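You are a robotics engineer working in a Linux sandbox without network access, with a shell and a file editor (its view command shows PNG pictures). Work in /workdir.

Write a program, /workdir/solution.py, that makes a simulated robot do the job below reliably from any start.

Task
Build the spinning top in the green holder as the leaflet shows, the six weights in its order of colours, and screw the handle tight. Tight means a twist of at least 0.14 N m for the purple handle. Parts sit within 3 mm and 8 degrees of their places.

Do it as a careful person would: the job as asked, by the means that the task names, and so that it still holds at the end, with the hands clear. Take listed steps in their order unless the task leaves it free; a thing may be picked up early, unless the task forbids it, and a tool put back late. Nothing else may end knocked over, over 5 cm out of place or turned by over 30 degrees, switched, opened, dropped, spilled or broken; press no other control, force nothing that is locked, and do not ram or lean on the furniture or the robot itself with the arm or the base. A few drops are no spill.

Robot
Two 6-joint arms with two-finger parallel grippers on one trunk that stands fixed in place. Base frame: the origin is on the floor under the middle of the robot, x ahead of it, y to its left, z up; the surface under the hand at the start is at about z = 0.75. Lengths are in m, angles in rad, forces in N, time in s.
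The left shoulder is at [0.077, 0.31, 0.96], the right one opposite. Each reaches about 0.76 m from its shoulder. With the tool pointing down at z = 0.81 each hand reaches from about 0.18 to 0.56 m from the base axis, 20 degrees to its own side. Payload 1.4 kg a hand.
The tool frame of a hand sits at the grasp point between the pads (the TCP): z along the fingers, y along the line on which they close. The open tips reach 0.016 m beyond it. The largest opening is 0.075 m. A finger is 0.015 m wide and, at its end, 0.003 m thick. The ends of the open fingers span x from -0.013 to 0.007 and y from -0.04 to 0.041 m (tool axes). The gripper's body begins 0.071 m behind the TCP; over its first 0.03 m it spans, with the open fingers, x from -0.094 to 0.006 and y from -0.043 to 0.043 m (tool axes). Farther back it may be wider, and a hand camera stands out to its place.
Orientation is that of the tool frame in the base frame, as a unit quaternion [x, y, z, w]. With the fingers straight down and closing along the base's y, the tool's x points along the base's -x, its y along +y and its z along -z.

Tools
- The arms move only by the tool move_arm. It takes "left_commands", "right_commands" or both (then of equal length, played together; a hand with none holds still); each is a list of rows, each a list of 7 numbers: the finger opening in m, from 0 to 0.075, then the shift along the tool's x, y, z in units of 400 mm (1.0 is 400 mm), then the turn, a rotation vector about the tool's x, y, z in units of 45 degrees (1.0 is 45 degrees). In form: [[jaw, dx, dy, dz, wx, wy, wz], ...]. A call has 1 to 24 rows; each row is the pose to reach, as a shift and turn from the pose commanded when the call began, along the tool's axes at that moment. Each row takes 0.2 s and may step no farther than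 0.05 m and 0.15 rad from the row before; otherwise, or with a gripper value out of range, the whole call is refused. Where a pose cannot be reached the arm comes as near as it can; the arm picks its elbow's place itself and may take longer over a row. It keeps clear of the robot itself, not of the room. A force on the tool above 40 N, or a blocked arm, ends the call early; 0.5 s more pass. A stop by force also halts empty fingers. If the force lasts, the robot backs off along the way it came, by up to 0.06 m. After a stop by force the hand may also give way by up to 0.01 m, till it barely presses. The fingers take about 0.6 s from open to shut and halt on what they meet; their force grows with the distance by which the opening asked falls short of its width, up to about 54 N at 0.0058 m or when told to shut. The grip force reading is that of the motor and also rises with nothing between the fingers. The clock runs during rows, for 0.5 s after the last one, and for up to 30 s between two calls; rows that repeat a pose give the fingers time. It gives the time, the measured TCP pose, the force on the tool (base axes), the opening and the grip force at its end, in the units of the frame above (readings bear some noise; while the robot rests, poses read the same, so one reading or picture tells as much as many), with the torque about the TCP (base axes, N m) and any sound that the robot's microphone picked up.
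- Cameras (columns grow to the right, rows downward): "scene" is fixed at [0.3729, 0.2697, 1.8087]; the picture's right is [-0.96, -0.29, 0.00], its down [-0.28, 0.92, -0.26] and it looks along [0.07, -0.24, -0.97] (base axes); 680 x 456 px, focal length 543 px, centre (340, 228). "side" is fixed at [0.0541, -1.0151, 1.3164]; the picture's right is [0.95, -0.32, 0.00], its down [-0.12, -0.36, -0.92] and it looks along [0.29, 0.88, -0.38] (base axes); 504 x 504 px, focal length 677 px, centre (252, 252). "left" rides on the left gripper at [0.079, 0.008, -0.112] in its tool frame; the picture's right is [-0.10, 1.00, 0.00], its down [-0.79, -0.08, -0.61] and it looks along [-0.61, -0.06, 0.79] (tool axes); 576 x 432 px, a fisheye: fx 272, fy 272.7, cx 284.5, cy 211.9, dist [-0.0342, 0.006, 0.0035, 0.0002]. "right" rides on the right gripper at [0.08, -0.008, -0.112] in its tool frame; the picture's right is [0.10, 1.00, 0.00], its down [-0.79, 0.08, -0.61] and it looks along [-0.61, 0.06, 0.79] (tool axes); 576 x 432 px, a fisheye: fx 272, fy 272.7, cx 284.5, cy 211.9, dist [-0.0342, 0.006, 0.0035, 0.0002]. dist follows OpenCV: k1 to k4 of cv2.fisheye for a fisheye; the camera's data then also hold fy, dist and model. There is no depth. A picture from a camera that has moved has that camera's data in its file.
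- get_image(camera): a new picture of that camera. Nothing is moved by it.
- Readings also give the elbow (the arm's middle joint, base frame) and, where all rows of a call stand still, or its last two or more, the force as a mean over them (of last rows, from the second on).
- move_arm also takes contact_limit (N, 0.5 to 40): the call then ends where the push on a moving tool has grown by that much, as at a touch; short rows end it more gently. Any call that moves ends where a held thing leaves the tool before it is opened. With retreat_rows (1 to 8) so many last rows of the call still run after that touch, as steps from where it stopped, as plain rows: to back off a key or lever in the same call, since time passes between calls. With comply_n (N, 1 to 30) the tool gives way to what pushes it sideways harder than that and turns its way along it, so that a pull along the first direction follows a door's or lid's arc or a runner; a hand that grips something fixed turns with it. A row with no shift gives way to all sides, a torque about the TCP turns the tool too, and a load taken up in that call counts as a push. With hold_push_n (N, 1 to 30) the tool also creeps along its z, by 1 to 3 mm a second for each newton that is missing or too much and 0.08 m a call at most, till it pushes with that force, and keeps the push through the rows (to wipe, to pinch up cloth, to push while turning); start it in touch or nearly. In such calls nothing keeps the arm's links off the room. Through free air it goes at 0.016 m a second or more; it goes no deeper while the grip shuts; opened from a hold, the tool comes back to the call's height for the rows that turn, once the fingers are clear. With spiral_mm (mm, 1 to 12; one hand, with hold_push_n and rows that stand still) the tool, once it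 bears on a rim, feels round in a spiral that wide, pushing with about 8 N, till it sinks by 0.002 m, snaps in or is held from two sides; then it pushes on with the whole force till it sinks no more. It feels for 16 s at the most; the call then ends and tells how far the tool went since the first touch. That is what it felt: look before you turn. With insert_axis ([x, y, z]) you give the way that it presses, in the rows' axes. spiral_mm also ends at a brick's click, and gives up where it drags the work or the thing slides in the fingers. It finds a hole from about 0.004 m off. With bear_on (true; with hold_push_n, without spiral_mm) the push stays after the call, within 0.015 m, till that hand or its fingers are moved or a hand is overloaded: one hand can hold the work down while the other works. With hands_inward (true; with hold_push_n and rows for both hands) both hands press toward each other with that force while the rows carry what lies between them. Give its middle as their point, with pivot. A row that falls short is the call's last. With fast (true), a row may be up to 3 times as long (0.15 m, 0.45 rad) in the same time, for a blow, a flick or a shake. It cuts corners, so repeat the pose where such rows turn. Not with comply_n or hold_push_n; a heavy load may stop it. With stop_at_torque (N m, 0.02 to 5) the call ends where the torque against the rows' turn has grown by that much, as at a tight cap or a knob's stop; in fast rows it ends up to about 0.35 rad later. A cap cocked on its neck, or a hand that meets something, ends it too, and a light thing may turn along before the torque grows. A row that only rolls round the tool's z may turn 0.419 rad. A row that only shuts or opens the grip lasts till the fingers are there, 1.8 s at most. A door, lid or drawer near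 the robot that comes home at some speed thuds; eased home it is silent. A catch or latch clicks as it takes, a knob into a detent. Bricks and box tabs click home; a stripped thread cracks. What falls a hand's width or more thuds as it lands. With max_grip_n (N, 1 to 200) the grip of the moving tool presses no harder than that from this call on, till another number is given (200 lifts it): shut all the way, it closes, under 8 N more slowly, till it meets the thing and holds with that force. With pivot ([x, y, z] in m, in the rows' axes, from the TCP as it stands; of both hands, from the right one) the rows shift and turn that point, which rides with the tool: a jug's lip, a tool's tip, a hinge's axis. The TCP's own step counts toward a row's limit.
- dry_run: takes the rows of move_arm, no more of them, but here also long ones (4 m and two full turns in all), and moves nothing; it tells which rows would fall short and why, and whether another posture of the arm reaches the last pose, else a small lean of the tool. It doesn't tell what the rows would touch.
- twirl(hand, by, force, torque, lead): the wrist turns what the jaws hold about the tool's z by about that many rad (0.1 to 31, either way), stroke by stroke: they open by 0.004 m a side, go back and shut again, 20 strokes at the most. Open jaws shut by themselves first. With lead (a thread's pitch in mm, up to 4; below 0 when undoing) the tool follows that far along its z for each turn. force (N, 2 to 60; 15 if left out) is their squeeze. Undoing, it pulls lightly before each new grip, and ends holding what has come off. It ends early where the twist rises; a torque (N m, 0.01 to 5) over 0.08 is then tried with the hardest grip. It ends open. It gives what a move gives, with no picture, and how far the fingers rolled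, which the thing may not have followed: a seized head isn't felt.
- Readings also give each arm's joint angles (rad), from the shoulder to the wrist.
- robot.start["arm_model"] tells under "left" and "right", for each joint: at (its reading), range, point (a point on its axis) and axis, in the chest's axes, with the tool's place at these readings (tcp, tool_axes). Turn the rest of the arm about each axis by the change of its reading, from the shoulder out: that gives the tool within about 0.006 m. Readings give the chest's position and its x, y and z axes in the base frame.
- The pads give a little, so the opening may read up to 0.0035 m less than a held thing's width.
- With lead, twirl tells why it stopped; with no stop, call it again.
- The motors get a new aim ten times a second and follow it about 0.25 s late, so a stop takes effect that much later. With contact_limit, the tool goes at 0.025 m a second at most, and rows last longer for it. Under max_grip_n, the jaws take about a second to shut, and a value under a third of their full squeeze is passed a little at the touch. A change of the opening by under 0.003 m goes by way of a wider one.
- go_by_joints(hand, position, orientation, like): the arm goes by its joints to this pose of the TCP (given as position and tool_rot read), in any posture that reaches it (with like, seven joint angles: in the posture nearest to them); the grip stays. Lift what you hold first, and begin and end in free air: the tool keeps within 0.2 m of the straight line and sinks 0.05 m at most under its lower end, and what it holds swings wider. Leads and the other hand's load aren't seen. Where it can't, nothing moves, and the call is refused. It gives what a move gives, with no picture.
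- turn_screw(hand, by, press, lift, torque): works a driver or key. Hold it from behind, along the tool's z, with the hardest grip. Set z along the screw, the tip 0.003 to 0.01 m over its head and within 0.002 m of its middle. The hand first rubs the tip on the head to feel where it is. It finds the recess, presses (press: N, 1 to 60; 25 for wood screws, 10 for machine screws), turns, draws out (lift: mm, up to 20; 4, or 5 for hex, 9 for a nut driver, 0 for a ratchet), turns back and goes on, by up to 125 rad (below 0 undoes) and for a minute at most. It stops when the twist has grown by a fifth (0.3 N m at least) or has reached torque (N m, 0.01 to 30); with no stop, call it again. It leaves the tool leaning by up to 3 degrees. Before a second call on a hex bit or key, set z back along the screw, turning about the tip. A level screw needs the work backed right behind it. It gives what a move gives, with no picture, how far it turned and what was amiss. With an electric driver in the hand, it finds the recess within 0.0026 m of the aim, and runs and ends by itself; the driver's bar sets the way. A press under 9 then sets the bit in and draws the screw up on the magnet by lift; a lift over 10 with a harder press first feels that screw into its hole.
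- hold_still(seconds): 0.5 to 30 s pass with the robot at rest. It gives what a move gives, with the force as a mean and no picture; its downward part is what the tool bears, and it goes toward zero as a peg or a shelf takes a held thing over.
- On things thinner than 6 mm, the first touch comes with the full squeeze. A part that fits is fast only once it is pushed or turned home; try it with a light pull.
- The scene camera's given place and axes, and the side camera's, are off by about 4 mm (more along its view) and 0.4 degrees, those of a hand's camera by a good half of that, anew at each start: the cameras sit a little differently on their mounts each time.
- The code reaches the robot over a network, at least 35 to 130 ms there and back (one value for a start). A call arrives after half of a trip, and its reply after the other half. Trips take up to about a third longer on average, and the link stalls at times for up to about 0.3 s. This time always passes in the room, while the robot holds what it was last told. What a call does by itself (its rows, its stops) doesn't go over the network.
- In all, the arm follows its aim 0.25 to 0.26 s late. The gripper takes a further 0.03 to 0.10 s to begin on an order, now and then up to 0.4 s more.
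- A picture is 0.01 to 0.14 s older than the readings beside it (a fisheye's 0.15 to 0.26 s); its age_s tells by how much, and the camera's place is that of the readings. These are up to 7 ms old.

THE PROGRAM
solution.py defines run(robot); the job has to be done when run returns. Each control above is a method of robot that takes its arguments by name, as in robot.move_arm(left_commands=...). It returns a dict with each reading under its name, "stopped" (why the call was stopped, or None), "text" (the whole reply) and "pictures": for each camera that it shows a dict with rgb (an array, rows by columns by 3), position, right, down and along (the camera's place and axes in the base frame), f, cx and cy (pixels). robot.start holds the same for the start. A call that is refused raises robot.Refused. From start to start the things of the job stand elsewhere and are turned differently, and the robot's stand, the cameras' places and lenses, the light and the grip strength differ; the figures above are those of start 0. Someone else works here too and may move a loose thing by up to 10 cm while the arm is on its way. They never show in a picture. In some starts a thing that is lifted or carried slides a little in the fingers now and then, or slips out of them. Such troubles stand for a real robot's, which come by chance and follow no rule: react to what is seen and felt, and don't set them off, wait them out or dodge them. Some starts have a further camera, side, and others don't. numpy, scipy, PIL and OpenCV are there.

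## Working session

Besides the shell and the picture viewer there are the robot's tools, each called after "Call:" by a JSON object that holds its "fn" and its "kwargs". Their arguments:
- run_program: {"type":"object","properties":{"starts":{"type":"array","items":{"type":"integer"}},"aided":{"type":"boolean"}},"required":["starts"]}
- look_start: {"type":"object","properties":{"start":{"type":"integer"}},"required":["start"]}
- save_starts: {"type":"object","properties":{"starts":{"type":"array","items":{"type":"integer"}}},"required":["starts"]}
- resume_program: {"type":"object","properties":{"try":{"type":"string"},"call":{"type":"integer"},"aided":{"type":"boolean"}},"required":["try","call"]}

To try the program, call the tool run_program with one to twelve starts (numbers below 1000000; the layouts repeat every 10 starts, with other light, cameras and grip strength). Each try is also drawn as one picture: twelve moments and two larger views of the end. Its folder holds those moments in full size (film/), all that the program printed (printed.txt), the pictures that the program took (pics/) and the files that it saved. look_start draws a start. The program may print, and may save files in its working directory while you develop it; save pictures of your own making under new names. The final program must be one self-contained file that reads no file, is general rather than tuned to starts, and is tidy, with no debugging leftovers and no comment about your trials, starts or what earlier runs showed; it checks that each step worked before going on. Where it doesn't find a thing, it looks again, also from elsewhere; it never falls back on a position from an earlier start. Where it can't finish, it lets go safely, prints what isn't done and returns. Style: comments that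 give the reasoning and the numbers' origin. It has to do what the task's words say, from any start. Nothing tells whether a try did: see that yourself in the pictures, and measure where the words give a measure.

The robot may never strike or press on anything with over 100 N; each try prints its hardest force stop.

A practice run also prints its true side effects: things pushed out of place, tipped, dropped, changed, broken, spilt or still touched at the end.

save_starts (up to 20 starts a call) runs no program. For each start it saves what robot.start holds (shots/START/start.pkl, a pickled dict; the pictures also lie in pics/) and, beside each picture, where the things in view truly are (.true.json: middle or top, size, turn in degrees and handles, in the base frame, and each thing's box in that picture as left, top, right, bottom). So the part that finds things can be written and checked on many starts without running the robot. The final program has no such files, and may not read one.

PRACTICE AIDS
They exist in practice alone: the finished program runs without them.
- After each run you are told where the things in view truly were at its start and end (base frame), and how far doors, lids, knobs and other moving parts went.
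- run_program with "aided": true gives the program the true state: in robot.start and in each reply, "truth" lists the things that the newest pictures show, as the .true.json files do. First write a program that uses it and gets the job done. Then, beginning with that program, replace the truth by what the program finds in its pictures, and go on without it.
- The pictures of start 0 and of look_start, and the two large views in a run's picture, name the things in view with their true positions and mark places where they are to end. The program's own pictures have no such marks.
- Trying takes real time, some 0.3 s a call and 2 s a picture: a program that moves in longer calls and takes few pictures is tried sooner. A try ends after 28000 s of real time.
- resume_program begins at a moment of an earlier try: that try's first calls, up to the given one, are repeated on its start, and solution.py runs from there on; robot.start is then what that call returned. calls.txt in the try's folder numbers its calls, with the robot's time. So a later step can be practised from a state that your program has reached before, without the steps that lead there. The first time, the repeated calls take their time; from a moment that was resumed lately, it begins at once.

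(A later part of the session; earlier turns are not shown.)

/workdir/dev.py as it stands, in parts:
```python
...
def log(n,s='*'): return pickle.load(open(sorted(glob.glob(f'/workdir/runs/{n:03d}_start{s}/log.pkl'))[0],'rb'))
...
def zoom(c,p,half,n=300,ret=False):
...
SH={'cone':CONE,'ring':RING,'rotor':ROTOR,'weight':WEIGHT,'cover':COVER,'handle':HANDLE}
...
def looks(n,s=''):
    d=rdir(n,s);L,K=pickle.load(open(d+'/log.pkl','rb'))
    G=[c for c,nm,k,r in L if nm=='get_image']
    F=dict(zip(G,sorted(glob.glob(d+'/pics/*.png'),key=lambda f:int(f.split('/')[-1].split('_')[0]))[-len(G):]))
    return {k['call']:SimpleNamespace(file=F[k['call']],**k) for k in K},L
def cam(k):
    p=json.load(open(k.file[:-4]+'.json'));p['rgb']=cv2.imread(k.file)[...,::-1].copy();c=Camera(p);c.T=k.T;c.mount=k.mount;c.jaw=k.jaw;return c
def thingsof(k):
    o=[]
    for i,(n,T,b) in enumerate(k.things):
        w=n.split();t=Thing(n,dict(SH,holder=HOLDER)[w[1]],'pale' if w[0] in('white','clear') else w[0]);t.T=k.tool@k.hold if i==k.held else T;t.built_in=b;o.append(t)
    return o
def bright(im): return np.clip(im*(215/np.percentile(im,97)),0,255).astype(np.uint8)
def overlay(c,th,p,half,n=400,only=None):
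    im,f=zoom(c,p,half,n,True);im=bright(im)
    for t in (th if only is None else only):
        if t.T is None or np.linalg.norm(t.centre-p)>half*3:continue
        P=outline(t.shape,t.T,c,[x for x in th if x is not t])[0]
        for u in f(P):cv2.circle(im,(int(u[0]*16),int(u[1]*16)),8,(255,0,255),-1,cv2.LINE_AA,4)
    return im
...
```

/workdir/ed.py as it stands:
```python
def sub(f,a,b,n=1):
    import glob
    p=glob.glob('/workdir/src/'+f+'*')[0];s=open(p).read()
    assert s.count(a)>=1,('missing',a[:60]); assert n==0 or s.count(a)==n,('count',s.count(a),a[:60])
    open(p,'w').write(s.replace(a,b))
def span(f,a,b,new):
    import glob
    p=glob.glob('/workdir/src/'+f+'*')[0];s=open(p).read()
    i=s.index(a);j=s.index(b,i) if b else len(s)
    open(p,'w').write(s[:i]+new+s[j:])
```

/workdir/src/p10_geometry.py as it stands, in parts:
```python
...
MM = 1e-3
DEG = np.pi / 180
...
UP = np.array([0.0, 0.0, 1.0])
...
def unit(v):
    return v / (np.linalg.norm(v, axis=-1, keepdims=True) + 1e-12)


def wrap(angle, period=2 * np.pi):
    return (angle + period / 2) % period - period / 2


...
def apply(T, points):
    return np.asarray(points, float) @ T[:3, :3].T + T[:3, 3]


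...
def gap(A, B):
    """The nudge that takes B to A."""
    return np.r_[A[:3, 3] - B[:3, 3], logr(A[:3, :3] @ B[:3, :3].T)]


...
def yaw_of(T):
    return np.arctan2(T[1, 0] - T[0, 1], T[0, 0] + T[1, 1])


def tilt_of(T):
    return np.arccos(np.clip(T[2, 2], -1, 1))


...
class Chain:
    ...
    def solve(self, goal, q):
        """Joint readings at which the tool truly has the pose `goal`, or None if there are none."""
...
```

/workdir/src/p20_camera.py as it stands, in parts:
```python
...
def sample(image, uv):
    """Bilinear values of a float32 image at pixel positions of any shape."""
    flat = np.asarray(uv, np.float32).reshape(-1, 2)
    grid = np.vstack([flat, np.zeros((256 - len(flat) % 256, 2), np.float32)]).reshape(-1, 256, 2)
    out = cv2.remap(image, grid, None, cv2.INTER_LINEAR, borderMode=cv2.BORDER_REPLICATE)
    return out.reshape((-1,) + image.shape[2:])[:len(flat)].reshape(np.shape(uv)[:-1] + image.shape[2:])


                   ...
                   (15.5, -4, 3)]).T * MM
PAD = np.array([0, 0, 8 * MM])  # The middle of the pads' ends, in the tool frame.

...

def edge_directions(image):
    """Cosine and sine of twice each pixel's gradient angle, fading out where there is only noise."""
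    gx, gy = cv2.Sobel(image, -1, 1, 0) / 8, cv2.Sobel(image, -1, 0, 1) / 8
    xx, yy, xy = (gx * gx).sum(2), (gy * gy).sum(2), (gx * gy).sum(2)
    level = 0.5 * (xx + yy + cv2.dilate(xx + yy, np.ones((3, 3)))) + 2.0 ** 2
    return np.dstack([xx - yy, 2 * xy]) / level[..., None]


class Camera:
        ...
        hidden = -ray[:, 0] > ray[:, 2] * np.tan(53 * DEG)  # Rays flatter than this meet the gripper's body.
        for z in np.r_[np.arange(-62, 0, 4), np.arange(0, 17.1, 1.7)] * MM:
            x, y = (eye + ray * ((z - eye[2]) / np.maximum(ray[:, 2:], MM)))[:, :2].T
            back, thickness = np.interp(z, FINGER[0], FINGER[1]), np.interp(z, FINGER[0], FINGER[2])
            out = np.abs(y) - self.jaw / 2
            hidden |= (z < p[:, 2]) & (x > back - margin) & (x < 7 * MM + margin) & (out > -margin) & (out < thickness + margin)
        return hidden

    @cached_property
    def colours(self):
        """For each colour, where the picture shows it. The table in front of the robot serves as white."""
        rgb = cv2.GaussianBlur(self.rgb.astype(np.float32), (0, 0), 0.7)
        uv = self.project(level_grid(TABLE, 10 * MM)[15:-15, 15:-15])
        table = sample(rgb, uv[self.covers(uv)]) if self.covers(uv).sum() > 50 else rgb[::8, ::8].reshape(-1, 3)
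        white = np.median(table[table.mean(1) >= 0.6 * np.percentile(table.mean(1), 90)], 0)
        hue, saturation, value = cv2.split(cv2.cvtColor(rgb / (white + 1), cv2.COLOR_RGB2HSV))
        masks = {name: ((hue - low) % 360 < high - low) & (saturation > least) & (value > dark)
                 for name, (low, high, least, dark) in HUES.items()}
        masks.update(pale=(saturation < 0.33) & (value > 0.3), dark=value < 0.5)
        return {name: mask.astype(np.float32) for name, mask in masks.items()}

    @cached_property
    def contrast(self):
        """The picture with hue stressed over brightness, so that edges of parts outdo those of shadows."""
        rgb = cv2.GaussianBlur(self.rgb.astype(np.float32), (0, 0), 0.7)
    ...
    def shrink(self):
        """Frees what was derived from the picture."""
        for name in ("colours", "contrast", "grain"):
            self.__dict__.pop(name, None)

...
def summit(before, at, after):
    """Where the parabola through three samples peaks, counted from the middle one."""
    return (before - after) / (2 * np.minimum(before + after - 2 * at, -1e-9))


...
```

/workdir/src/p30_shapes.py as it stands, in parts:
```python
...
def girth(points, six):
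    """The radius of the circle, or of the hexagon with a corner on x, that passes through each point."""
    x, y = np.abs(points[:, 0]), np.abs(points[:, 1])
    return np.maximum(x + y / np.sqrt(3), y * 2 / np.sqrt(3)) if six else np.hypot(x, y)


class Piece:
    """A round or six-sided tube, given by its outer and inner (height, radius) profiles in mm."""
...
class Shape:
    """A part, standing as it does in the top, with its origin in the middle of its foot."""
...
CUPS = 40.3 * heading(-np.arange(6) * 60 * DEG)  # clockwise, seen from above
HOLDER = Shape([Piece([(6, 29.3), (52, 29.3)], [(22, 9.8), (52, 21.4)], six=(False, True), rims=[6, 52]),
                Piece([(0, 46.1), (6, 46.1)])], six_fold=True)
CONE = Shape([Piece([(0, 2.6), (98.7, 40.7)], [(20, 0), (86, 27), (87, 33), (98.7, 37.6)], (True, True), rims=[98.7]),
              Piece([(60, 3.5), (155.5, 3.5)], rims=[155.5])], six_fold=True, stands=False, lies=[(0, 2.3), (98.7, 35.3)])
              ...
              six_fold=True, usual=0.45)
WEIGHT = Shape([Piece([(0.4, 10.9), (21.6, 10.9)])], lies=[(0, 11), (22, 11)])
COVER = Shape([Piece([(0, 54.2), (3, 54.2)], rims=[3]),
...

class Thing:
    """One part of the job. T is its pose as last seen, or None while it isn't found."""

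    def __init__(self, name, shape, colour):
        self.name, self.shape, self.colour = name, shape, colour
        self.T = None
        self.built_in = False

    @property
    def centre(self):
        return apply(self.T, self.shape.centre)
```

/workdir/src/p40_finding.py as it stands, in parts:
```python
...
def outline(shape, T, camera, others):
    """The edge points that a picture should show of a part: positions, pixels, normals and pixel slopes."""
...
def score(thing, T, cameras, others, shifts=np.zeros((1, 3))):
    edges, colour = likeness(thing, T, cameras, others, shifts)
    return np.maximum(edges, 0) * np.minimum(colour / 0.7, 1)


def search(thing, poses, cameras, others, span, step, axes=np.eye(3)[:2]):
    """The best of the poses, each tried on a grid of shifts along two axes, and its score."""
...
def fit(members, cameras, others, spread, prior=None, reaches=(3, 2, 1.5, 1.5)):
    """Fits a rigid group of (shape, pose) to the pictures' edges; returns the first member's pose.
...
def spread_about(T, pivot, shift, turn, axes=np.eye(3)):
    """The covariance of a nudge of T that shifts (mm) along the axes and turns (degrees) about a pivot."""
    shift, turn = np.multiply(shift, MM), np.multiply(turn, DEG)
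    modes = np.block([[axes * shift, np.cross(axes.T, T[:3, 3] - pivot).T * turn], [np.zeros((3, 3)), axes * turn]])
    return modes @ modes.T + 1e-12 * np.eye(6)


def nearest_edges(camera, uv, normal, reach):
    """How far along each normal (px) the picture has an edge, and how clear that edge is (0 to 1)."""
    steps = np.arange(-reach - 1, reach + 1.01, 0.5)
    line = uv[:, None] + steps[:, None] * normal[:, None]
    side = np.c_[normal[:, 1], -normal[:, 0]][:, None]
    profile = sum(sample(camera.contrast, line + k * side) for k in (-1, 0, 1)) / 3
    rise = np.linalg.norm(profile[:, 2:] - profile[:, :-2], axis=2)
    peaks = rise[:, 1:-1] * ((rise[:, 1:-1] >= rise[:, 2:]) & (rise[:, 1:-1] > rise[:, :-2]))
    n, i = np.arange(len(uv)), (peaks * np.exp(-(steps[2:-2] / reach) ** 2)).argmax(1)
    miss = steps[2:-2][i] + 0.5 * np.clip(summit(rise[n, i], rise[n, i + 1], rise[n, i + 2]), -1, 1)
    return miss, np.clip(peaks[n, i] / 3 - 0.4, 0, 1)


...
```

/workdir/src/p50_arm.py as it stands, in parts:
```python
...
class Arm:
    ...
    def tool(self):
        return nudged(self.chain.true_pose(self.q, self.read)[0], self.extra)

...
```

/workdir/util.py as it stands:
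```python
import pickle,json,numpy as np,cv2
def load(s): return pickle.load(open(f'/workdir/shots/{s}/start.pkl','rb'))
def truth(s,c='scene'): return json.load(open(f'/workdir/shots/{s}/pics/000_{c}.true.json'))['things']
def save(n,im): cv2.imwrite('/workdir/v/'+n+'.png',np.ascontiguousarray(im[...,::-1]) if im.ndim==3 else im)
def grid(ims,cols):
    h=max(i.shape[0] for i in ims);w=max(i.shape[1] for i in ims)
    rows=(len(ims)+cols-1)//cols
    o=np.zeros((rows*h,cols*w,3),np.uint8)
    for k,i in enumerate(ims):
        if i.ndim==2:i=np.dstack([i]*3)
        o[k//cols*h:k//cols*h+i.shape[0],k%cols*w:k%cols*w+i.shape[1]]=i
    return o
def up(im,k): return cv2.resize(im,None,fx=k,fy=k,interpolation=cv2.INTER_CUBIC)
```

View /workdir/v/a.png

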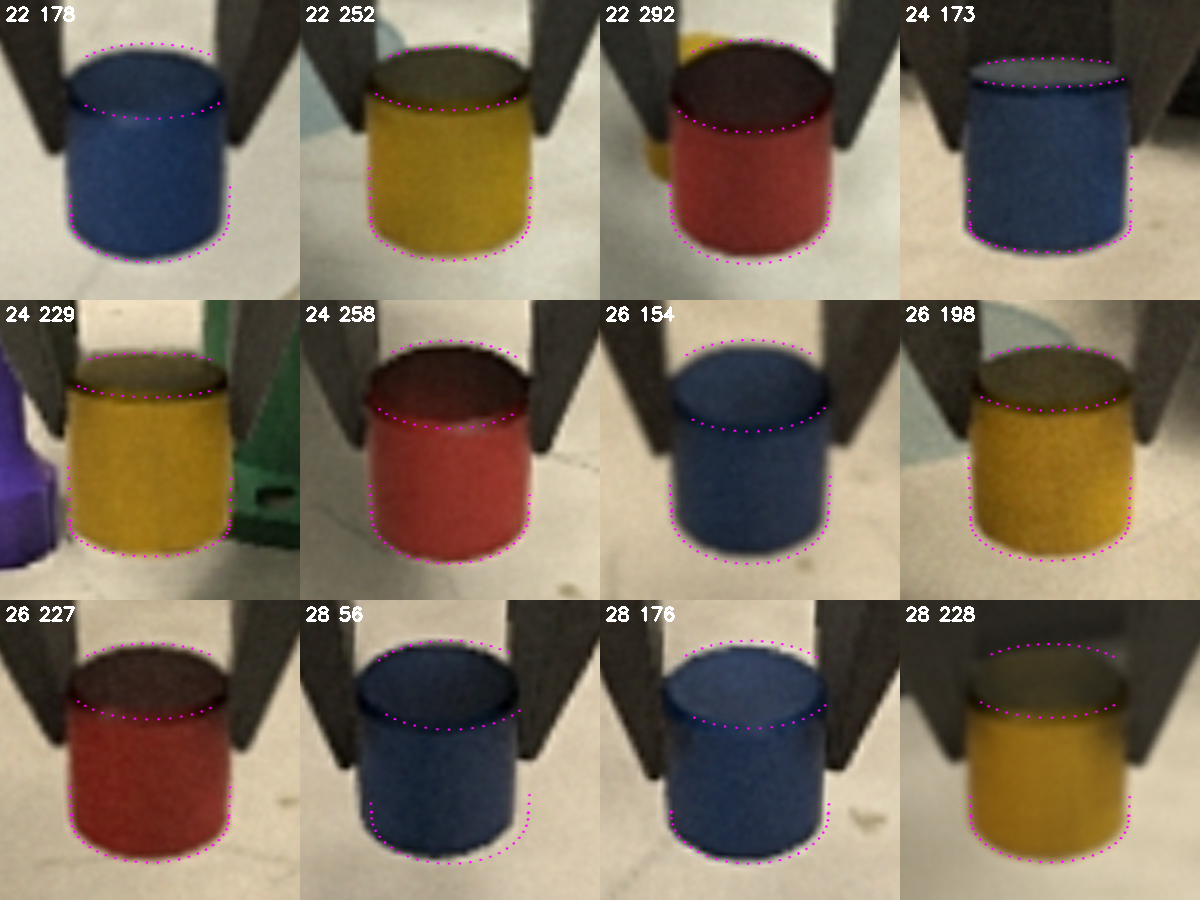

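```bash
cd /workdir && cat > d_slips.py <<'E'
from dev import *
for d in sorted(glob.glob('runs/0*')):
    n=int(d.split('/')[1][:3])
    if n<int(sys.argv[1]): continue
    try: L,K=pickle.load(open(d+'/log.pkl','rb'))
    except Exception as e: continue
    prev=None;cnt=0
    for k in K:
        if k['held'] is None: prev=None;continue
        name=k['things'][k['held']][0];sh=SH[name.split()[-1]]
        p=apply(k['tool']@k['hold'],sh.middle);tr=[t for t in k['truth'] if t['name']==name]
        if not tr: print(d,k['call'],name,'not in view');continue
        t=min(tr,key=lambda t:np.linalg.norm(p-t['centre']))
        if prev is None: prev=(k['hold'],np.array(t['centre'])-p);cnt+=1;continue
        T=k['tool']@prev[0];e=np.array(t['centre'])-apply(T,sh.middle)
        if np.linalg.norm(e-prev[1])>3.5*MM:
            a=k['tool'][:3,1];print(d[5:],k['call'],name,'slid along/across/up',np.round((e-prev[1])@np.c_[np.cross(a,UP),a,UP]/MM,1),'tilt %.0f/%d'%(tilt_of(T)/DEG,t['tilt']),'lean %.0f'%(180-tilt_of(k['tool'])/DEG))
        prev=(prev[0],e)
    print(d[5:],'carries',cnt)
E
python d_slips.py 9; grep -h "left the tool\|thud" runs/01[0-9]*/full.txt | cut -c1-160 | head -20
```

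```text
009_start7 54 orange cone slid along/across/up [-3.3 -1.1 -0.5] tilt 2/2 lean 33
009_start7 carries 5
010_start7 carries 0
011_start7 carries 0
012_start1 carries 11
012_start7 106 green rotor slid along/across/up [ -0.1   1.7 -18.6] tilt 1/0 lean 29
012_start7 271 red weight slid along/across/up [-130.7   58.3    0.4] tilt 2/1 lean 30
012_start7 275 red weight slid along/across/up [-1.3  1.7 13.4] tilt 1/1 lean 30
012_start7 281 red weight slid along/across/up [-0.6  0.7 13.4] tilt 1/1 lean 31
012_start7 carries 11
013_start1 375 purple handle slid along/across/up [ 0.3 -0.6  4.4] tilt 1/0 lean 27
013_start1 387 purple handle slid along/across/up [ 1.8  1.6 -4.7] tilt 0/0 lean 28
013_start1 carries 1
014_start1 368 purple handle slid along/across/up [ 2.8  0.1 -5.6] tilt 0/0 lean 28
014_start1 419 purple handle slid along/across/up [1.7 0.7 3.1] tilt 0/0 lean 28
014_start1 429 purple handle slid along/across/up [-3.5  0.3 -3.4] tilt 0/0 lean 28
014_start1 474 purple handle slid along/across/up [-1.6 -2.8  1.4] tilt 0/0 lean 28
014_start1 502 purple handle slid along/across/up [-3.4 -5.   3.1] tilt 0/0 lean 28
014_start1 516 purple handle slid along/across/up [-9.1  6.9 -3.9] tilt 2/0 lean 30
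014_start1 533 purple handle slid along/across/up [ 7.4 -3.9  2.4] tilt 0/0 lean 28
014_start1 548 purple handle slid along/across/up [-3.2  1.6  2.6] tilt 0/0 lean 28
014_start1 581 purple handle slid along/across/up [-7.2  3.4 -3. ] tilt 2/0 lean 30
014_start1 596 purple handle slid along/across/up [4.1 0.8 4.1] tilt 1/0 lean 27
014_start1 611 purple handle slid along/across/up [ 5.1 -1.8 -1.1] tilt 1/0 lean 29
014_start1 626 purple handle slid along/across/up [-6.3  1.7 -1. ] tilt 1/1 lean 29
014_start1 carries 1
015_start7 carries 1
016_start7 carries 1
017_start7 carries 1
018_start10 carries 4
018_start12 carries 12
018_start17 carries 11
018_start18 168 white ring slid along/across/up [-3.3 -2.6 -0.7] tilt 1/1 lean 16
018_start18 314 red weight slid along/across/up [2.8 3.  0.4] tilt 0/0 lean 45
018_start18 carries 8
019_start20 202 yellow weight slid along/across/up [-3.4  0.1  3.6] tilt 35/60 lean 11
019_start20 268 red weight slid along/across/up [-5.  -0.3  3.1] tilt 32/37 lean 8
019_start20 carries 7
019_start21 carries 2
019_start22 carries 16
019_start23 carries 7
019_start24 carries 12
019_start25 carries 5
019_start26 carries 13
019_start27 carries 7
019_start28 carries 12
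019_start29 carries 5
509   ! move_arm ['stopped in row 5 (right hand): the held thing left the tool; the commanded pose is now the measured one']
574   ! move_arm ['stopped in row 5 (right hand): the held thing left the tool; the commanded pose is now the measured one']
590   ! move_arm ['heard: thud']
459   ! move_arm ['heard: thud']
```

```bash
cd /workdir && cat > d_data.py <<'E'
from dev import *
RUNS=[(18,10),(18,12),(18,17),(18,18)]+[(19,s) for s in range(20,30)]
def carries(runs=RUNS):
    for n,s in runs:
        K,L=looks(n,s);C=list(K)
        for i,c in enumerate(C):
            if K[c].held is not None and K[C[i-1]].held is None:
                j=i
                while j<len(C) and K[C[j]].held==K[c].held: j+=1
                yield SimpleNamespace(s=s,c=c,idx=K[c].held,name=K[c].things[K[c].held][0],before=[K[x] for x in C[i-3:i]],held=[K[x] for x in C[i:j]],after=[K[x] for x in C[j:j+1]])
E
cat > d1.py <<'E'
from d_data import *
import dev
def ne(g):
  def nearest_edges(camera, uv, normal, reach):
    steps = np.arange(-reach - 1, reach + 1.01, 0.5)
    line = uv[:, None] + steps[:, None] * normal[:, None]
    side = np.c_[normal[:, 1], -normal[:, 0]][:, None]
    key='lin%g'%g
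    if key not in camera.__dict__: camera.__dict__[key]=cv2.GaussianBlur((camera.rgb.astype(np.float32)/255)**g,(0,0),0.7)
    profile = sum(sample(camera.__dict__[key], line + k * side) for k in (-1, 0, 1)) / 3
    profile*=255/g*(profile.mean((1,2),keepdims=True)+1e-4)**(1/g-1)
    profile=1.3*profile-0.7*profile.mean(2,keepdims=True)
    rise = np.linalg.norm(profile[:, 2:] - profile[:, :-2], axis=2)
    peaks = rise[:, 1:-1] * ((rise[:, 1:-1] >= rise[:, 2:]) & (rise[:, 1:-1] > rise[:, :-2]))
    n, i = np.arange(len(uv)), (peaks * np.exp(-(steps[2:-2] / reach) ** 2)).argmax(1)
    miss = steps[2:-2][i] + 0.5 * np.clip(summit(rise[n, i], rise[n, i + 1], rise[n, i + 2]), -1, 1)
    return miss, np.clip(peaks[n, i] / 3 - 0.4, 0, 1)
  return nearest_edges
W0=WEIGHT
W1=Shape([Piece([(0,9.8),(1.2,11),(20.8,11),(22,9.8)])])
W2=Shape([Piece([(0.9,11),(21.1,11)])])
W3=Shape([Piece([(0,9.5),(1.5,11),(20.5,11),(22,9.5)],rims=[0,20.5,22])])
V={'g1 W0':(1,W0),'g2.2 W0':(2.2,W0),'g1 W2':(1,W2),'g2.2 W1':(2.2,W1),'g2.2 W2':(2.2,W2),'g2.2 W3':(2.2,W3),'g3 W2':(3,W2)}
R={k:[] for k in V}
for k in carries():
    if 'weight' not in k.name: continue
    th=thingsof(k.before[-1]);t=th[k.idx];oth=[x for x in th if x is not t]
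    if tilt_of(t.T)>.1: continue
    cams=[cam(b) for b in k.before];a=k.before[-1].tool[:3,1];al=np.cross(a,UP)
    for name,(g,W) in V.items():
        dev.nearest_edges=ne(g)
        r=[(fit([(W,t.T)],[c],oth,spread_about(t.T,t.centre,[3,3,0],0),reaches=(4,3,2,1.5,1.5))-t.T)[:3,3]@al/MM for c in cams]
        free=(fit([(W,t.T)],cams[-1:],oth,spread_about(t.T,t.centre,20,0),reaches=(4,3,2,1.5,1.5))-t.T)[:3,3]@unit(t.centre-cams[-1].T[:3,3])/MM
        R[name].append([r[1]-r[0],r[2]-r[0],r[2]-r[1],free])
for name,r in R.items(): print(name,len(r),'mean',np.round(np.mean(r,0),2),'sd',np.round(np.std(r,0),2),'max',np.round(np.abs(r).max(0),1))
E
python d1.py
```

```text
g1 W0 60 mean [-0.06  0.04  0.11  4.12] sd [0.87 1.27 0.74 2.3 ] max [3.2 6.6 3.4 7.4]
g2.2 W0 60 mean [-0.11 -0.07  0.04  1.6 ] sd [0.61 1.03 0.61 1.98] max [3.7 7.  3.3 4.7]
g1 W2 60 mean [-0.06  0.    0.06  2.73] sd [0.59 1.15 0.61 2.22] max [4.2 8.2 4.  6.4]
g2.2 W1 60 mean [-0.22 -0.37 -0.14 -0.37] sd [0.59 1.08 0.52 1.07] max [4.5 8.  3.6 4.9]
g2.2 W2 60 mean [-0.13 -0.16 -0.03  0.41] sd [0.61 0.99 0.47 1.6 ] max [4.5 7.1 2.6 5.1]
g2.2 W3 60 mean [-0.25 -0.44 -0.19 -1.35] sd [0.46 0.89 0.5  0.88] max [3.2 6.4 3.3 4.9]
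g3 W2 60 mean [-0.18 -0.26 -0.08 -0.48] sd [0.62 0.97 0.47 1.5 ] max [4.6 6.8 2.3 4.8]
```

```bash
cd /workdir && python - <<'E'
from ed import *
sub('p40','''    profile = sum(sample(camera.contrast, line + k * side) for k in (-1, 0, 1)) / 3
''','''    profile = sum(sample(camera.light, line + k * side) for k in (-1, 0, 1)) / 3
    profile = stressed(profile * 255 / GAMMA * (profile.mean((1, 2), keepdims=True) + 1e-4) ** (1 / GAMMA - 1))
''')
sub('p20','''    @cached_property
    def contrast(self):
        """The picture with hue stressed over brightness, so that edges of parts outdo those of shadows."""
        rgb = cv2.GaussianBlur(self.rgb.astype(np.float32), (0, 0), 0.7)
        grey = rgb.mean(2, keepdims=True)
        return 0.6 * grey + 1.3 * (rgb - grey)
''','''    @cached_property
    def contrast(self):
        return stressed(cv2.GaussianBlur(self.rgb.astype(np.float32), (0, 0), 0.7))

    @cached_property
    def light(self):
        """The picture without its tone curve, under which blur would shift every edge toward its dark side."""
        return cv2.GaussianBlur((self.rgb.astype(np.float32) / 255) ** GAMMA, (0, 0), 0.7)
''')
sub('p20','''("colours", "contrast", "grain")''','''("colours", "contrast", "light", "grain")''')
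sub('p20','''def edge_directions(image):''','''def stressed(rgb):
    """Colours with hue stressed over brightness, so that edges of parts outdo those of shadows."""
    return 1.3 * rgb - 0.7 * rgb.mean(-1, keepdims=True)


def edge_directions(image):''')
sub('p20','''PAD = np.array([0, 0, 8 * MM])''','''GAMMA = 2.2  # The usual tone curve of a camera.
PAD = np.array([0, 0, 8 * MM])''')
sub('p30','WEIGHT = Shape([Piece([(0.4, 10.9), (21.6, 10.9)])]','WEIGHT = Shape([Piece([(0, 9.9), (1.1, 11), (20.9, 11), (22, 9.9)])]')
E
cat > d_dims.py <<'E'
from d_data import *
from collections import defaultdict
acc=defaultdict(list)
for k in carries():
    th=thingsof(k.before[-1]);t=th[k.idx];oth=[x for x in th if x is not t]
    if tilt_of(t.T)>.1 and t.shape is not CONE: continue
    cams=[cam(b) for b in k.before]
    T=fit([(t.shape,t.T)],cams,oth,spread_about(t.T,t.centre,[3,3,0],[0,0,3]),reaches=(4,3,2,1.5,1.5))
    for c in cams:
        P,uv,n,sl=outline(t.shape,T,c,oth);m,tr=nearest_edges(c,uv,n,2);ac=np.einsum('ni,nij->nj',n,sl)@T[:3,:3]*MM
        p=apply(inv(T),P)
        best=[None]*len(p)
        for pi,pc in enumerate(t.shape.pieces):
            q=p-pc.centre
            for wi,(prof,six) in enumerate(pc.walls):
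                g=girth(q,six);on=(np.abs(np.interp(q[:,2],*prof.T)-g)<2e-5)&(q[:,2]>prof[0,0]-1e-6)&(q[:,2]<prof[-1,0]+1e-6)
                for i in np.nonzero(on)[0]:
                    j=np.abs(prof[:,0]-q[i,2]).argmin();rim=abs(prof[j,0]-q[i,2])<1e-6
                    if not rim: j=np.searchsorted(prof[:,0],q[i,2])-1
                    acc[(k.name.split()[1],min(pi,2),wi,'rim' if rim else 'wall',round(prof[j,0]/MM,1),round(prof[j,1]/MM,1))].append([ac[i]@unit(q[i]*[1,1,0]),ac[i,2]*rim,m[i],tr[i]])
for key in sorted(acc):
    a=np.array(acc[key]);x=np.zeros(2)
    for it in range(8):
        w=a[:,3]/(1+((a[:,2]-a[:,:2]@x)/.7)**2);x=np.linalg.solve(a[:,:2].T@(a[:,:2]*w[:,None])+np.eye(2),a[:,:2].T@(w*a[:,2]))
    print(*key,'n',len(a),'dr %.2f dz %.2f'%tuple(x),'w %.2f'%w.mean())
E
python d_dims.py
```

```text
cone 0 0 rim 98.7 40.7 n 6544 dr 0.04 dz -0.14 w 0.66
cone 0 0 wall 0.0 2.6 n 11261 dr 0.05 dz 0.00 w 0.70
cone 0 1 rim 98.7 37.6 n 6043 dr 0.55 dz 0.82 w 0.51
cone 1 0 rim 155.5 3.5 n 879 dr -1.06 dz 0.29 w 0.53
cone 1 0 wall 60.0 3.5 n 4076 dr 0.32 dz 0.00 w 0.60
cover 0 0 rim 3.0 54.2 n 1854 dr 0.04 dz -0.02 w 0.74
cover 0 0 wall 0.0 54.2 n 84 dr 0.04 dz 0.00 w 0.77
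cover 1 0 rim 3.0 12.0 n 514 dr -0.14 dz -0.10 w 0.79
cover 1 0 rim 16.0 12.0 n 993 dr 0.00 dz 0.01 w 0.71
cover 1 0 wall 3.0 12.0 n 336 dr -0.06 dz 0.00 w 0.67
cover 1 1 rim 16.0 4.4 n 480 dr 0.10 dz 0.01 w 0.58
handle 0 0 rim 0.0 13.1 n 801 dr 0.25 dz -0.20 w 0.81
handle 0 0 rim 13.5 13.1 n 1112 dr 0.19 dz 0.63 w 0.60
handle 0 0 rim 52.5 8.6 n 870 dr -0.05 dz 0.44 w 0.59
handle 0 0 wall 0.0 13.1 n 594 dr 0.29 dz 0.00 w 0.85
handle 0 0 wall 13.5 13.1 n 210 dr 0.28 dz 0.00 w 0.72
handle 0 0 wall 20.0 7.6 n 918 dr 0.18 dz 0.00 w 0.78
handle 0 0 wall 42.0 7.6 n 132 dr 0.12 dz 0.00 w 0.84
handle 0 0 wall 45.0 8.6 n 330 dr 0.46 dz 0.00 w 0.71
handle 0 0 wall 52.5 8.6 n 162 dr 0.39 dz 0.00 w 0.65
ring 0 0 rim 15.2 33.5 n 5930 dr 0.11 dz 0.11 w 0.59
ring 0 0 wall 0.0 27.0 n 1407 dr -0.67 dz 0.00 w 0.32
ring 0 1 rim 3.6 8.3 n 1568 dr -0.20 dz -0.89 w 0.75
ring 0 1 rim 3.7 13.0 n 1643 dr -0.12 dz 0.88 w 0.63
rotor 0 0 rim 6.0 57.2 n 1381 dr 0.29 dz -0.84 w 0.57
rotor 0 0 rim 9.0 57.2 n 2706 dr 0.55 dz 0.11 w 0.74
rotor 0 0 wall 6.0 57.2 n 156 dr 0.53 dz 0.00 w 0.83
rotor 1 0 rim 9.0 12.0 n 958 dr 0.01 dz -0.21 w 0.66
rotor 1 0 rim 33.0 12.0 n 1872 dr 0.09 dz -0.61 w 0.66
rotor 1 0 wall 9.0 12.0 n 1248 dr 0.02 dz 0.00 w 0.56
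rotor 1 1 rim 33.0 4.3 n 936 dr 0.25 dz -0.64 w 0.82
rotor 2 0 rim 9.0 14.6 n 4570 dr 0.04 dz -0.08 w 0.61
rotor 2 0 rim 17.0 14.6 n 9797 dr 0.00 dz 0.97 w 0.68
rotor 2 0 wall 9.0 14.6 n 2056 dr -0.05 dz 0.00 w 0.50
rotor 2 1 rim 9.0 12.4 n 4117 dr -0.76 dz -0.09 w 0.54
rotor 2 1 rim 17.0 12.4 n 9806 dr 0.09 dz 0.73 w 0.50
weight 0 0 rim 0.0 9.9 n 1117 dr 0.09 dz 0.02 w 0.88
weight 0 0 rim 1.1 11.0 n 4416 dr -0.12 dz -0.24 w 0.87
weight 0 0 rim 20.9 11.0 n 7127 dr 0.03 dz -0.08 w 0.73
weight 0 0 rim 22.0 9.9 n 6480 dr 0.08 dz 0.08 w 0.63
weight 0 0 wall 0.0 9.9 n 140 dr 0.04 dz 0.00 w 0.87
weight 0 0 wall 1.1 11.0 n 4679 dr -0.04 dz 0.00 w 0.85
weight 0 0 wall 20.9 11.0 n 266 dr -0.01 dz 0.00 w 0.92
```

```bash
cd /workdir && python - <<'E'
from ed import *
span('p30','CONE = Shape','class Thing','''CONE = Shape([Piece([(0, 2.6), (98.6, 40.7)], [(20, 0), (86, 27), (87, 33), (98.6, 38)], (True, True), rims=[98.6]),
              Piece([(60, 3.8), (154.3, 3.8), (155.7, 2.6)], rims=[155.7])],
             six_fold=True, stands=False, lies=[(0, 2.3), (98.6, 35.3)])
RING = Shape([Piece([(0, 26), (15.3, 33.6)], [(0, 8.1), (2.7, 8.1), (4.6, 12.9), (10, 17), (15.2, 27)], six=(True, False),
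                    rims=[2.7, 4.6, 15.3])], six_fold=True, usual=0.4)
ROTOR = Shape([Piece([(5, 57.8), (9, 57.8)]), Piece([(9, 12), (32.4, 12)], [(10, 4.5), (32.4, 4.5)], rims=[9, 32.4])]
              + [Piece([(9, 14.6), (18, 14.6)], [(9, 11.6), (18, 12.5)], centre=cup) for cup in CUPS],
              six_fold=True, usual=0.45)
WEIGHT = Shape([Piece([(0, 10), (1, 11), (21, 11), (22, 10)])], lies=[(1, 11), (21, 11)])
COVER = Shape([Piece([(0, 54.2), (3, 54.2)], rims=[3]),
               Piece([(3, 12), (16, 12)], [(4, 4.5), (16, 4.5)], rims=[3, 16])], usual=0.5)
HANDLE = Shape([Piece([(0, 13.4), (14.1, 13.4), (20, 7.8), (42, 7.8), (45, 9), (53, 9), (56, 4)], rims=[0, 14.1, 53])],
               lies=[(14.1, 13.4), (53, 9)])


''')
E
python d_dims.py | grep -v "^weight\|^cover"; cat > d1.py <<'E'
from d_data import *
ims=[]
for k in carries([(19,22),(19,24)]):
    if k.name.split()[1] not in ('rotor','handle','ring'): continue
    th=thingsof(k.before[-1]);t=th[k.idx];oth=[x for x in th if x is not t]
    cams=[cam(b) for b in k.before]
    if t.centre[2]>.8: continue
    t.T=fit([(t.shape,t.T)],cams,oth,spread_about(t.T,t.centre,[3,3,0],[0,0,3]),reaches=(4,3,2,1.5,1.5))
    h={ROTOR:.045,HANDLE:.035,RING:.04}[t.shape]
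    im=zoom(cams[2],t.centre,h,400)
    ims.append((k.name,k.s,bright(im) if k.s==22 else overlay(cams[2],th,t.centre,h,400,[t])))
save('a',grid([x[2] for x in sorted(ims,key=lambda x:(x[1],x[0]))],3))
E
python d1.py
```

```text
cone 0 0 rim 98.6 40.7 n 6523 dr 0.04 dz -0.17 w 0.67
cone 0 0 wall 0.0 2.6 n 11263 dr 0.09 dz 0.00 w 0.70
cone 0 1 rim 98.6 38.0 n 6029 dr 0.29 dz 0.81 w 0.53
cone 1 0 rim 155.7 2.6 n 869 dr -0.64 dz 0.01 w 0.62
cone 1 0 wall 60.0 3.8 n 4021 dr 0.12 dz 0.00 w 0.63
cone 1 0 wall 154.3 3.8 n 75 dr -0.37 dz 0.00 w 0.57
handle 0 0 rim 0.0 13.4 n 801 dr -0.09 dz -0.20 w 0.84
handle 0 0 rim 14.1 13.4 n 1133 dr -0.13 dz 0.13 w 0.61
handle 0 0 rim 53.0 9.0 n 922 dr -0.40 dz 0.03 w 0.62
handle 0 0 wall 0.0 13.4 n 594 dr -0.01 dz 0.00 w 0.86
handle 0 0 wall 14.1 13.4 n 176 dr -0.33 dz 0.00 w 0.75
handle 0 0 wall 20.0 7.8 n 910 dr -0.02 dz 0.00 w 0.79
handle 0 0 wall 42.0 7.8 n 132 dr -0.18 dz 0.00 w 0.86
handle 0 0 wall 45.0 9.0 n 330 dr 0.06 dz 0.00 w 0.70
handle 0 0 wall 53.0 9.0 n 144 dr 0.05 dz 0.00 w 0.64
ring 0 0 rim 15.3 33.6 n 5930 dr 0.03 dz 0.02 w 0.59
ring 0 0 wall 0.0 26.0 n 1365 dr -0.65 dz 0.00 w 0.35
ring 0 1 rim 2.7 8.1 n 1536 dr 0.05 dz -0.06 w 0.76
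ring 0 1 rim 4.6 12.9 n 1785 dr -0.08 dz 0.07 w 0.63
rotor 0 0 rim 5.0 57.8 n 1365 dr -0.30 dz -0.02 w 0.65
rotor 0 0 rim 9.0 57.8 n 2704 dr -0.05 dz 0.15 w 0.75
rotor 0 0 wall 5.0 57.8 n 156 dr -0.10 dz 0.00 w 0.82
rotor 1 0 rim 9.0 12.0 n 945 dr 0.00 dz -0.17 w 0.67
rotor 1 0 rim 32.4 12.0 n 1872 dr 0.09 dz -0.01 w 0.68
rotor 1 0 wall 9.0 12.0 n 1170 dr 0.02 dz 0.00 w 0.56
rotor 1 1 rim 32.4 4.5 n 936 dr 0.08 dz -0.01 w 0.84
rotor 2 0 rim 9.0 14.6 n 4503 dr 0.02 dz -0.05 w 0.62
rotor 2 0 rim 18.0 14.6 n 9873 dr 0.06 dz 0.13 w 0.75
rotor 2 0 wall 9.0 14.6 n 2495 dr -0.03 dz 0.00 w 0.52
rotor 2 1 rim 9.0 11.6 n 4198 dr -0.14 dz 0.07 w 0.58
rotor 2 1 rim 18.0 12.5 n 9886 dr -0.00 dz 0.20 w 0.59
```

View /workdir/v/a.png

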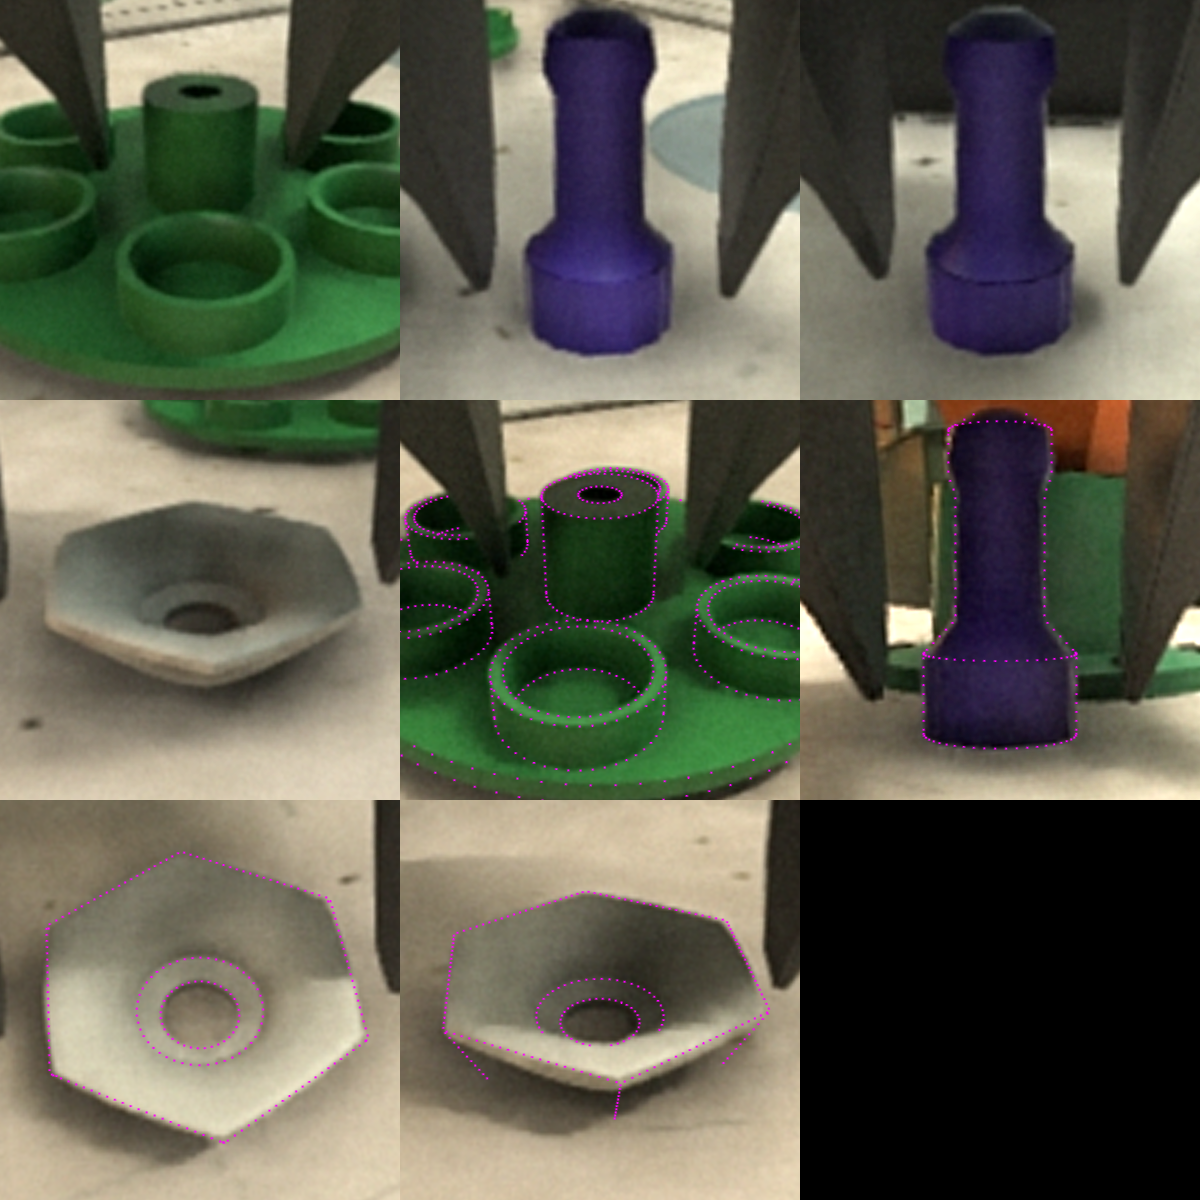

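```bash
cd /workdir && python - <<'E'
from ed import *
sub('p30','[(0, 26), (15.3, 33.6)]','[(0, 17), (15.3, 33.6)]')
sub('p30','(4.6, 12.9), (10, 17), (15.2, 27)]','(4.6, 12.9), (15.2, 27)]')
sub('p30','(60, 3.8), (154.3, 3.8), (155.7, 2.6)','(60, 3.9), (153.9, 3.9), (155.7, 2.5)')
sub('p30','[(0, 13.4), (14.1, 13.4), (20, 7.8), (42, 7.8), (45, 9), (53, 9), (56, 4)]','[(0, 13.3), (14.1, 13.3), (20, 7.8), (42, 7.8), (46, 9.2), (53, 8.7), (56, 4)]')
sub('p30','lies=[(14.1, 13.4), (53, 9)]','lies=[(14.1, 13.3), (53, 8.7)]')
sub('p30','(5, 57.8), (9, 57.8)','(5, 57.6), (9, 57.7)')
E
cat > d1.py <<'E'
from d_data import *
from collections import defaultdict
R=defaultdict(list)
for k in carries([(18,12),(18,17)]+[(19,s) for s in (22,23,24,26,28)]):
    ks=k.before+k.held[:3]
    if len(ks)<6: continue
    th=thingsof(ks[0]);th[k.idx].T=None
    cams=[cam(b) for b in ks]
    held=[SimpleNamespace(shape=th[k.idx].shape,T=b.tool@b.hold) for b in k.held[2:3]]
    ho=th[0];ho.T=fit([(HOLDER,ho.T)],cams,th[1:],spread_about(ho.T,ho.centre,[1,1,0],[0,0,1]))
    for t in th:
        if not t.built_in: continue
        oth=[x for x in th if x is not t]+held
        if sum(len(outline(t.shape,t.T,c,oth)[0])>40 for c in cams[:4])<2: continue
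        T=fit([(t.shape,t.T)],cams,oth,spread_about(t.T,t.centre,2,2),reaches=(4,4,3,2,1.5,1.5))
        p=apply(inv(ho.T)@T,[[0,0,0],[0,0,t.shape.height]])/MM
        R[t.name.split()[1]].append([p[0,2],np.hypot(*p[0,:2]),np.hypot(*p[1,:2]),tilt_of(T)/DEG,abs(wrap(yaw_of(inv(ho.T)@T),60*DEG))/DEG*t.shape.six_fold])
for n,r in R.items(): print(n,len(r),'z/off foot/off top/tilt/yaw',*[np.round(np.percentile(r,q,0),1) for q in (10,50,90)])
E
time python d1.py
```

```text
cone 37 z/off foot/off top/tilt/yaw [5.7 0.4 0.5 0.1 0. ] [6.4 0.9 1.4 0.7 0.2] [7.  2.5 2.3 1.4 0.8]
rotor 4 z/off foot/off top/tilt/yaw [99.8  1.6  1.6  0.9  0.2] [103.1   2.2   1.9   1.1   0.5] [105.4   2.8   2.8   3.1   1. ]
cover 3 z/off foot/off top/tilt/yaw [132.8   1.    1.3   1.    0. ] [133.5   1.6   1.6   1.4   0. ] [134.9   3.2   3.6   3.1   0. ]
weight 3 z/off foot/off top/tilt/yaw [107.7  39.6  39.3   0.4   0. ] [108.8  39.7  39.5   1.4   0. ] [108.9  39.7  40.1   5.7   0. ]
real	0m38.734s
user	0m37.686s
sys	0m0.844s
```

```bash
cd /workdir && cat > d1.py <<'E'
from d_data import *
from collections import defaultdict
R=defaultdict(list)
for k in carries():
    if len(k.held)<3 or np.linalg.norm(k.held[2].tool[:2,3]-k.held[2].things[0][1][:2,3])>.06: continue
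    res=defaultdict(list)
    for b in k.held[1:3]:
        th=thingsof(b);c=cam(b);al=np.cross(b.tool[:3,1],UP)
        for t in th:
            if not t.built_in: continue
            oth=[x for x in th if x is not t]
            if len(outline(t.shape,t.T,c,oth)[0])<(100 if t.shape is CONE else 50): continue
            t.T=fit([(t.shape,t.T)],[c],oth,spread_about(t.T,t.centre,2,2),reaches=(5,4,3,2,1.5,1.5))
            tr=[x for x in b.truth if x['name']==t.name]
            res[t.name.split()[1]].append((t.T,(inv(th[1].T)@t.T)[:3,3]))
    for n,r in res.items():
        if n=='weight': R[n]+=[[p[2]/MM,np.hypot(*p[:2])/MM,tilt_of(T)/DEG] for T,p in r]
        elif len(r)==2:
            top=SH[n].height*UP;d=(apply(r[1][0],top)-apply(r[0][0],top))/MM
            R[n].append([r[1][0][2,3]/MM-750,tilt_of(r[1][0])/DEG,r[1][0][:3,2]@al/DEG,d@al,d@b.tool[:3,1],d[2],(apply(r[1][0],top)-th[0].T[:3,3])@al/MM,(apply(r[1][0],top)-th[0].T[:3,3])@b.tool[:3,1]/MM])
print('z tilt tilt-along | diff along across z | off along across')
for n,r in R.items(): print(n,len(r),*['\n   %s'%np.round(np.percentile(r,q,0),1) for q in (5,50,95)])
E
time python d1.py
```

```text
z tilt tilt-along | diff along across z | off along across
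cone 29 
   [ 5.2  0.1 -1.1 -2.5 -0.5 -1.  -2.7 -1. ] 
   [5.7 0.4 0.1 0.1 0.1 0.1 0.4 1. ] 
   [9.2 1.3 0.5 1.7 1.3 3.  1.4 2.7]
ring 13 
   [87.7  0.1 -1.7 -1.  -0.2 -0.3 -1.4 -1.2] 
   [88.6  0.5 -0.1  0.   0.1  0.2  0.4  0.6] 
   [89.7  1.7  0.2  0.3  0.2  1.8  1.3  1.9]
rotor 72 
   [98.9  0.  -0.7 -0.3 -0.2 -0.1 -1.  -1.1] 
   [99.5  0.6  0.   0.   0.   0.1  1.1  1.3] 
   [100.1   1.1   0.8   0.3   0.3   0.4   3.1   3.2]
weight 226 
   [ 8.3 38.7  0.1] 
   [ 9.4 40.2  1.1] 
   [10.8 41.1  3. ]
cover 9 
   [131.8   0.   -1.9  -0.2  -0.7  -4.6  -2.1   0.8] 
   [132.8   0.3   0.1   0.1   0.1  -0.1   0.3   1.6] 
   [135.1   3.1   2.    4.6   0.5   0.1   1.    5. ]
real	0m47.899s
user	0m44.113s
sys	0m3.347s
```

```bash
cd /workdir && cat > d1.py <<'E'
from d_data import *
from collections import defaultdict
R=defaultdict(list)
def lowered(b,th,t):
    return np.linalg.norm(t.T[:2,3]-th[0].T[:2,3])<.07 and b.lowered
for k in carries():
    th=thingsof(k.before[-1]);t=th[k.idx];oth=[x for x in th if x is not t]
    if t.centre[2]>.8: continue
    T=fit([(t.shape,t.T)],[cam(b) for b in k.before],oth,spread_about(t.T,t.centre,[3,3,0],[0,0,3]),reaches=(4,3,2,1.5,1.5))
    old=k.held[0].things[k.idx][1];hold=k.held[0].hold@inv(old)@T
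    for i,b in enumerate(k.held[:3]):
        th=thingsof(b);t=th[k.idx];oth=[x for x in th if x is not t];c=cam(b)
        T=b.tool@hold;pad,across=apply(b.tool,PAD),b.tool[:3,1];axes=np.c_[np.cross(across,UP),across,UP]
        G,_=search(t,[T],[c],oth,3*MM,.6*MM,axes.T[1:])
        G=fit([(t.shape,G)],[c],oth,spread_about(G,pad,[1.5,2,1.5],[1.5,2,2],axes),T,reaches=(3,3,2,1.5,1.5))
        d=(apply(G,t.shape.centre)-apply(T,t.shape.centre))@axes/MM;r=gap(G,T)[3:]@axes/DEG
        R[k.name.split()[1],min(i,1)].append([*d,*r[:2],score(t,G,[c],oth)[0]*10])
        if abs(d[0])>2.5 or abs(r[1])>3: print(k.s,b.call,k.name,i,np.round(d,1),np.round(r,1))
        hold=inv(b.tool)@G
print('along across up | roll swing | score')
for n in sorted(R): r=R[n];print(n,len(r),*['%s'%np.round(np.percentile(r,q,0),1) for q in (5,50,95)])
E
time python d1.py
```

```text
18 311 red weight 0 [-3.4 -1.3 -0.5] [ 0.5  0.  -0.2]
20 268 red weight 2 [-4.4 -0.1  2.9] [ 0.1  4.8 -0.3]
along across up | roll swing | score
('cone', 0) 14 [-0.5 -0.2 -0.  -0.3 -0.4  6.5] [ 0.3  0.7  0.4  0.2 -0.2  7.1] [0.6 1.9 1.1 0.6 0.1 7.5]
('cone', 1) 28 [-0.5 -0.1 -0.2 -0.  -0.1  6.5] [-0.1  0.   0.1  0.1 -0.   6.6] [0.1 0.2 0.8 0.3 0.2 6.8]
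('cover', 0) 6 [-0.4 -0.4 -0.4 -0.1 -0.1  4.8] [ 0.3 -0.1  0.  -0.   0.1  6. ] [0.7 1.  1.2 0.1 0.2 6.8]
('cover', 1) 12 [-0.2 -0.1 -0.4 -0.1 -0.   4.6] [ 0.  -0.  -0.  -0.   0.   5.6] [0.3 0.  0.  0.  0.2 6. ]
('handle', 0) 8 [-0.9 -0.5 -0.1 -0.4 -0.3  5.5] [-0.2  0.1  0.2  0.1  0.3  6. ] [0.6 1.4 0.9 0.3 0.7 6.3]
('handle', 1) 14 [-0.7 -0.3 -0.1 -0.3 -0.6  5. ] [-0.2  0.   0.   0.  -0.   5.3] [0.3 0.2 0.8 0.3 0.9 6.6]
('ring', 0) 15 [-1.2 -1.6 -0.6 -0.5 -1.   3.9] [ 0.6  0.3 -0.3  0.1 -0.5  4.8] [1.4 1.6 1.2 0.7 0.3 5.4]
('ring', 1) 29 [-1.  -0.3 -0.6 -0.8 -1.5  3.5] [ 0.1 -0.  -0.2 -0.  -0.2  4.9] [0.7 0.2 0.3 0.7 0.5 5.8]
('rotor', 0) 13 [-0.7 -0.9  0.4 -0.1 -0.1  6. ] [-0.4  0.3  0.8  0.1 -0.   6.3] [0.1 1.7 1.6 0.2 0.1 6.6]
('rotor', 1) 26 [-0.1 -0.  -0.1 -0.1 -0.   5.5] [-0.   0.  -0.   0.   0.   5.9] [0.1 0.1 0.  0.1 0.1 6.2]
('weight', 0) 61 [-0.3 -1.4 -0.5 -0.3 -0.8  5.9] [ 0.5  0.  -0.1  0.1 -0.2  6.9] [1.1 1.4 0.8 0.5 0.3 7.4]
('weight', 1) 116 [-0.5 -0.1 -0.6 -0.5 -0.7  4.8] [ 0.3  0.  -0.1  0.  -0.1  5.9] [1.1 0.2 0.3 0.4 0.7 7.1]
real	0m41.645s
user	0m40.739s
sys	0m0.960s
```

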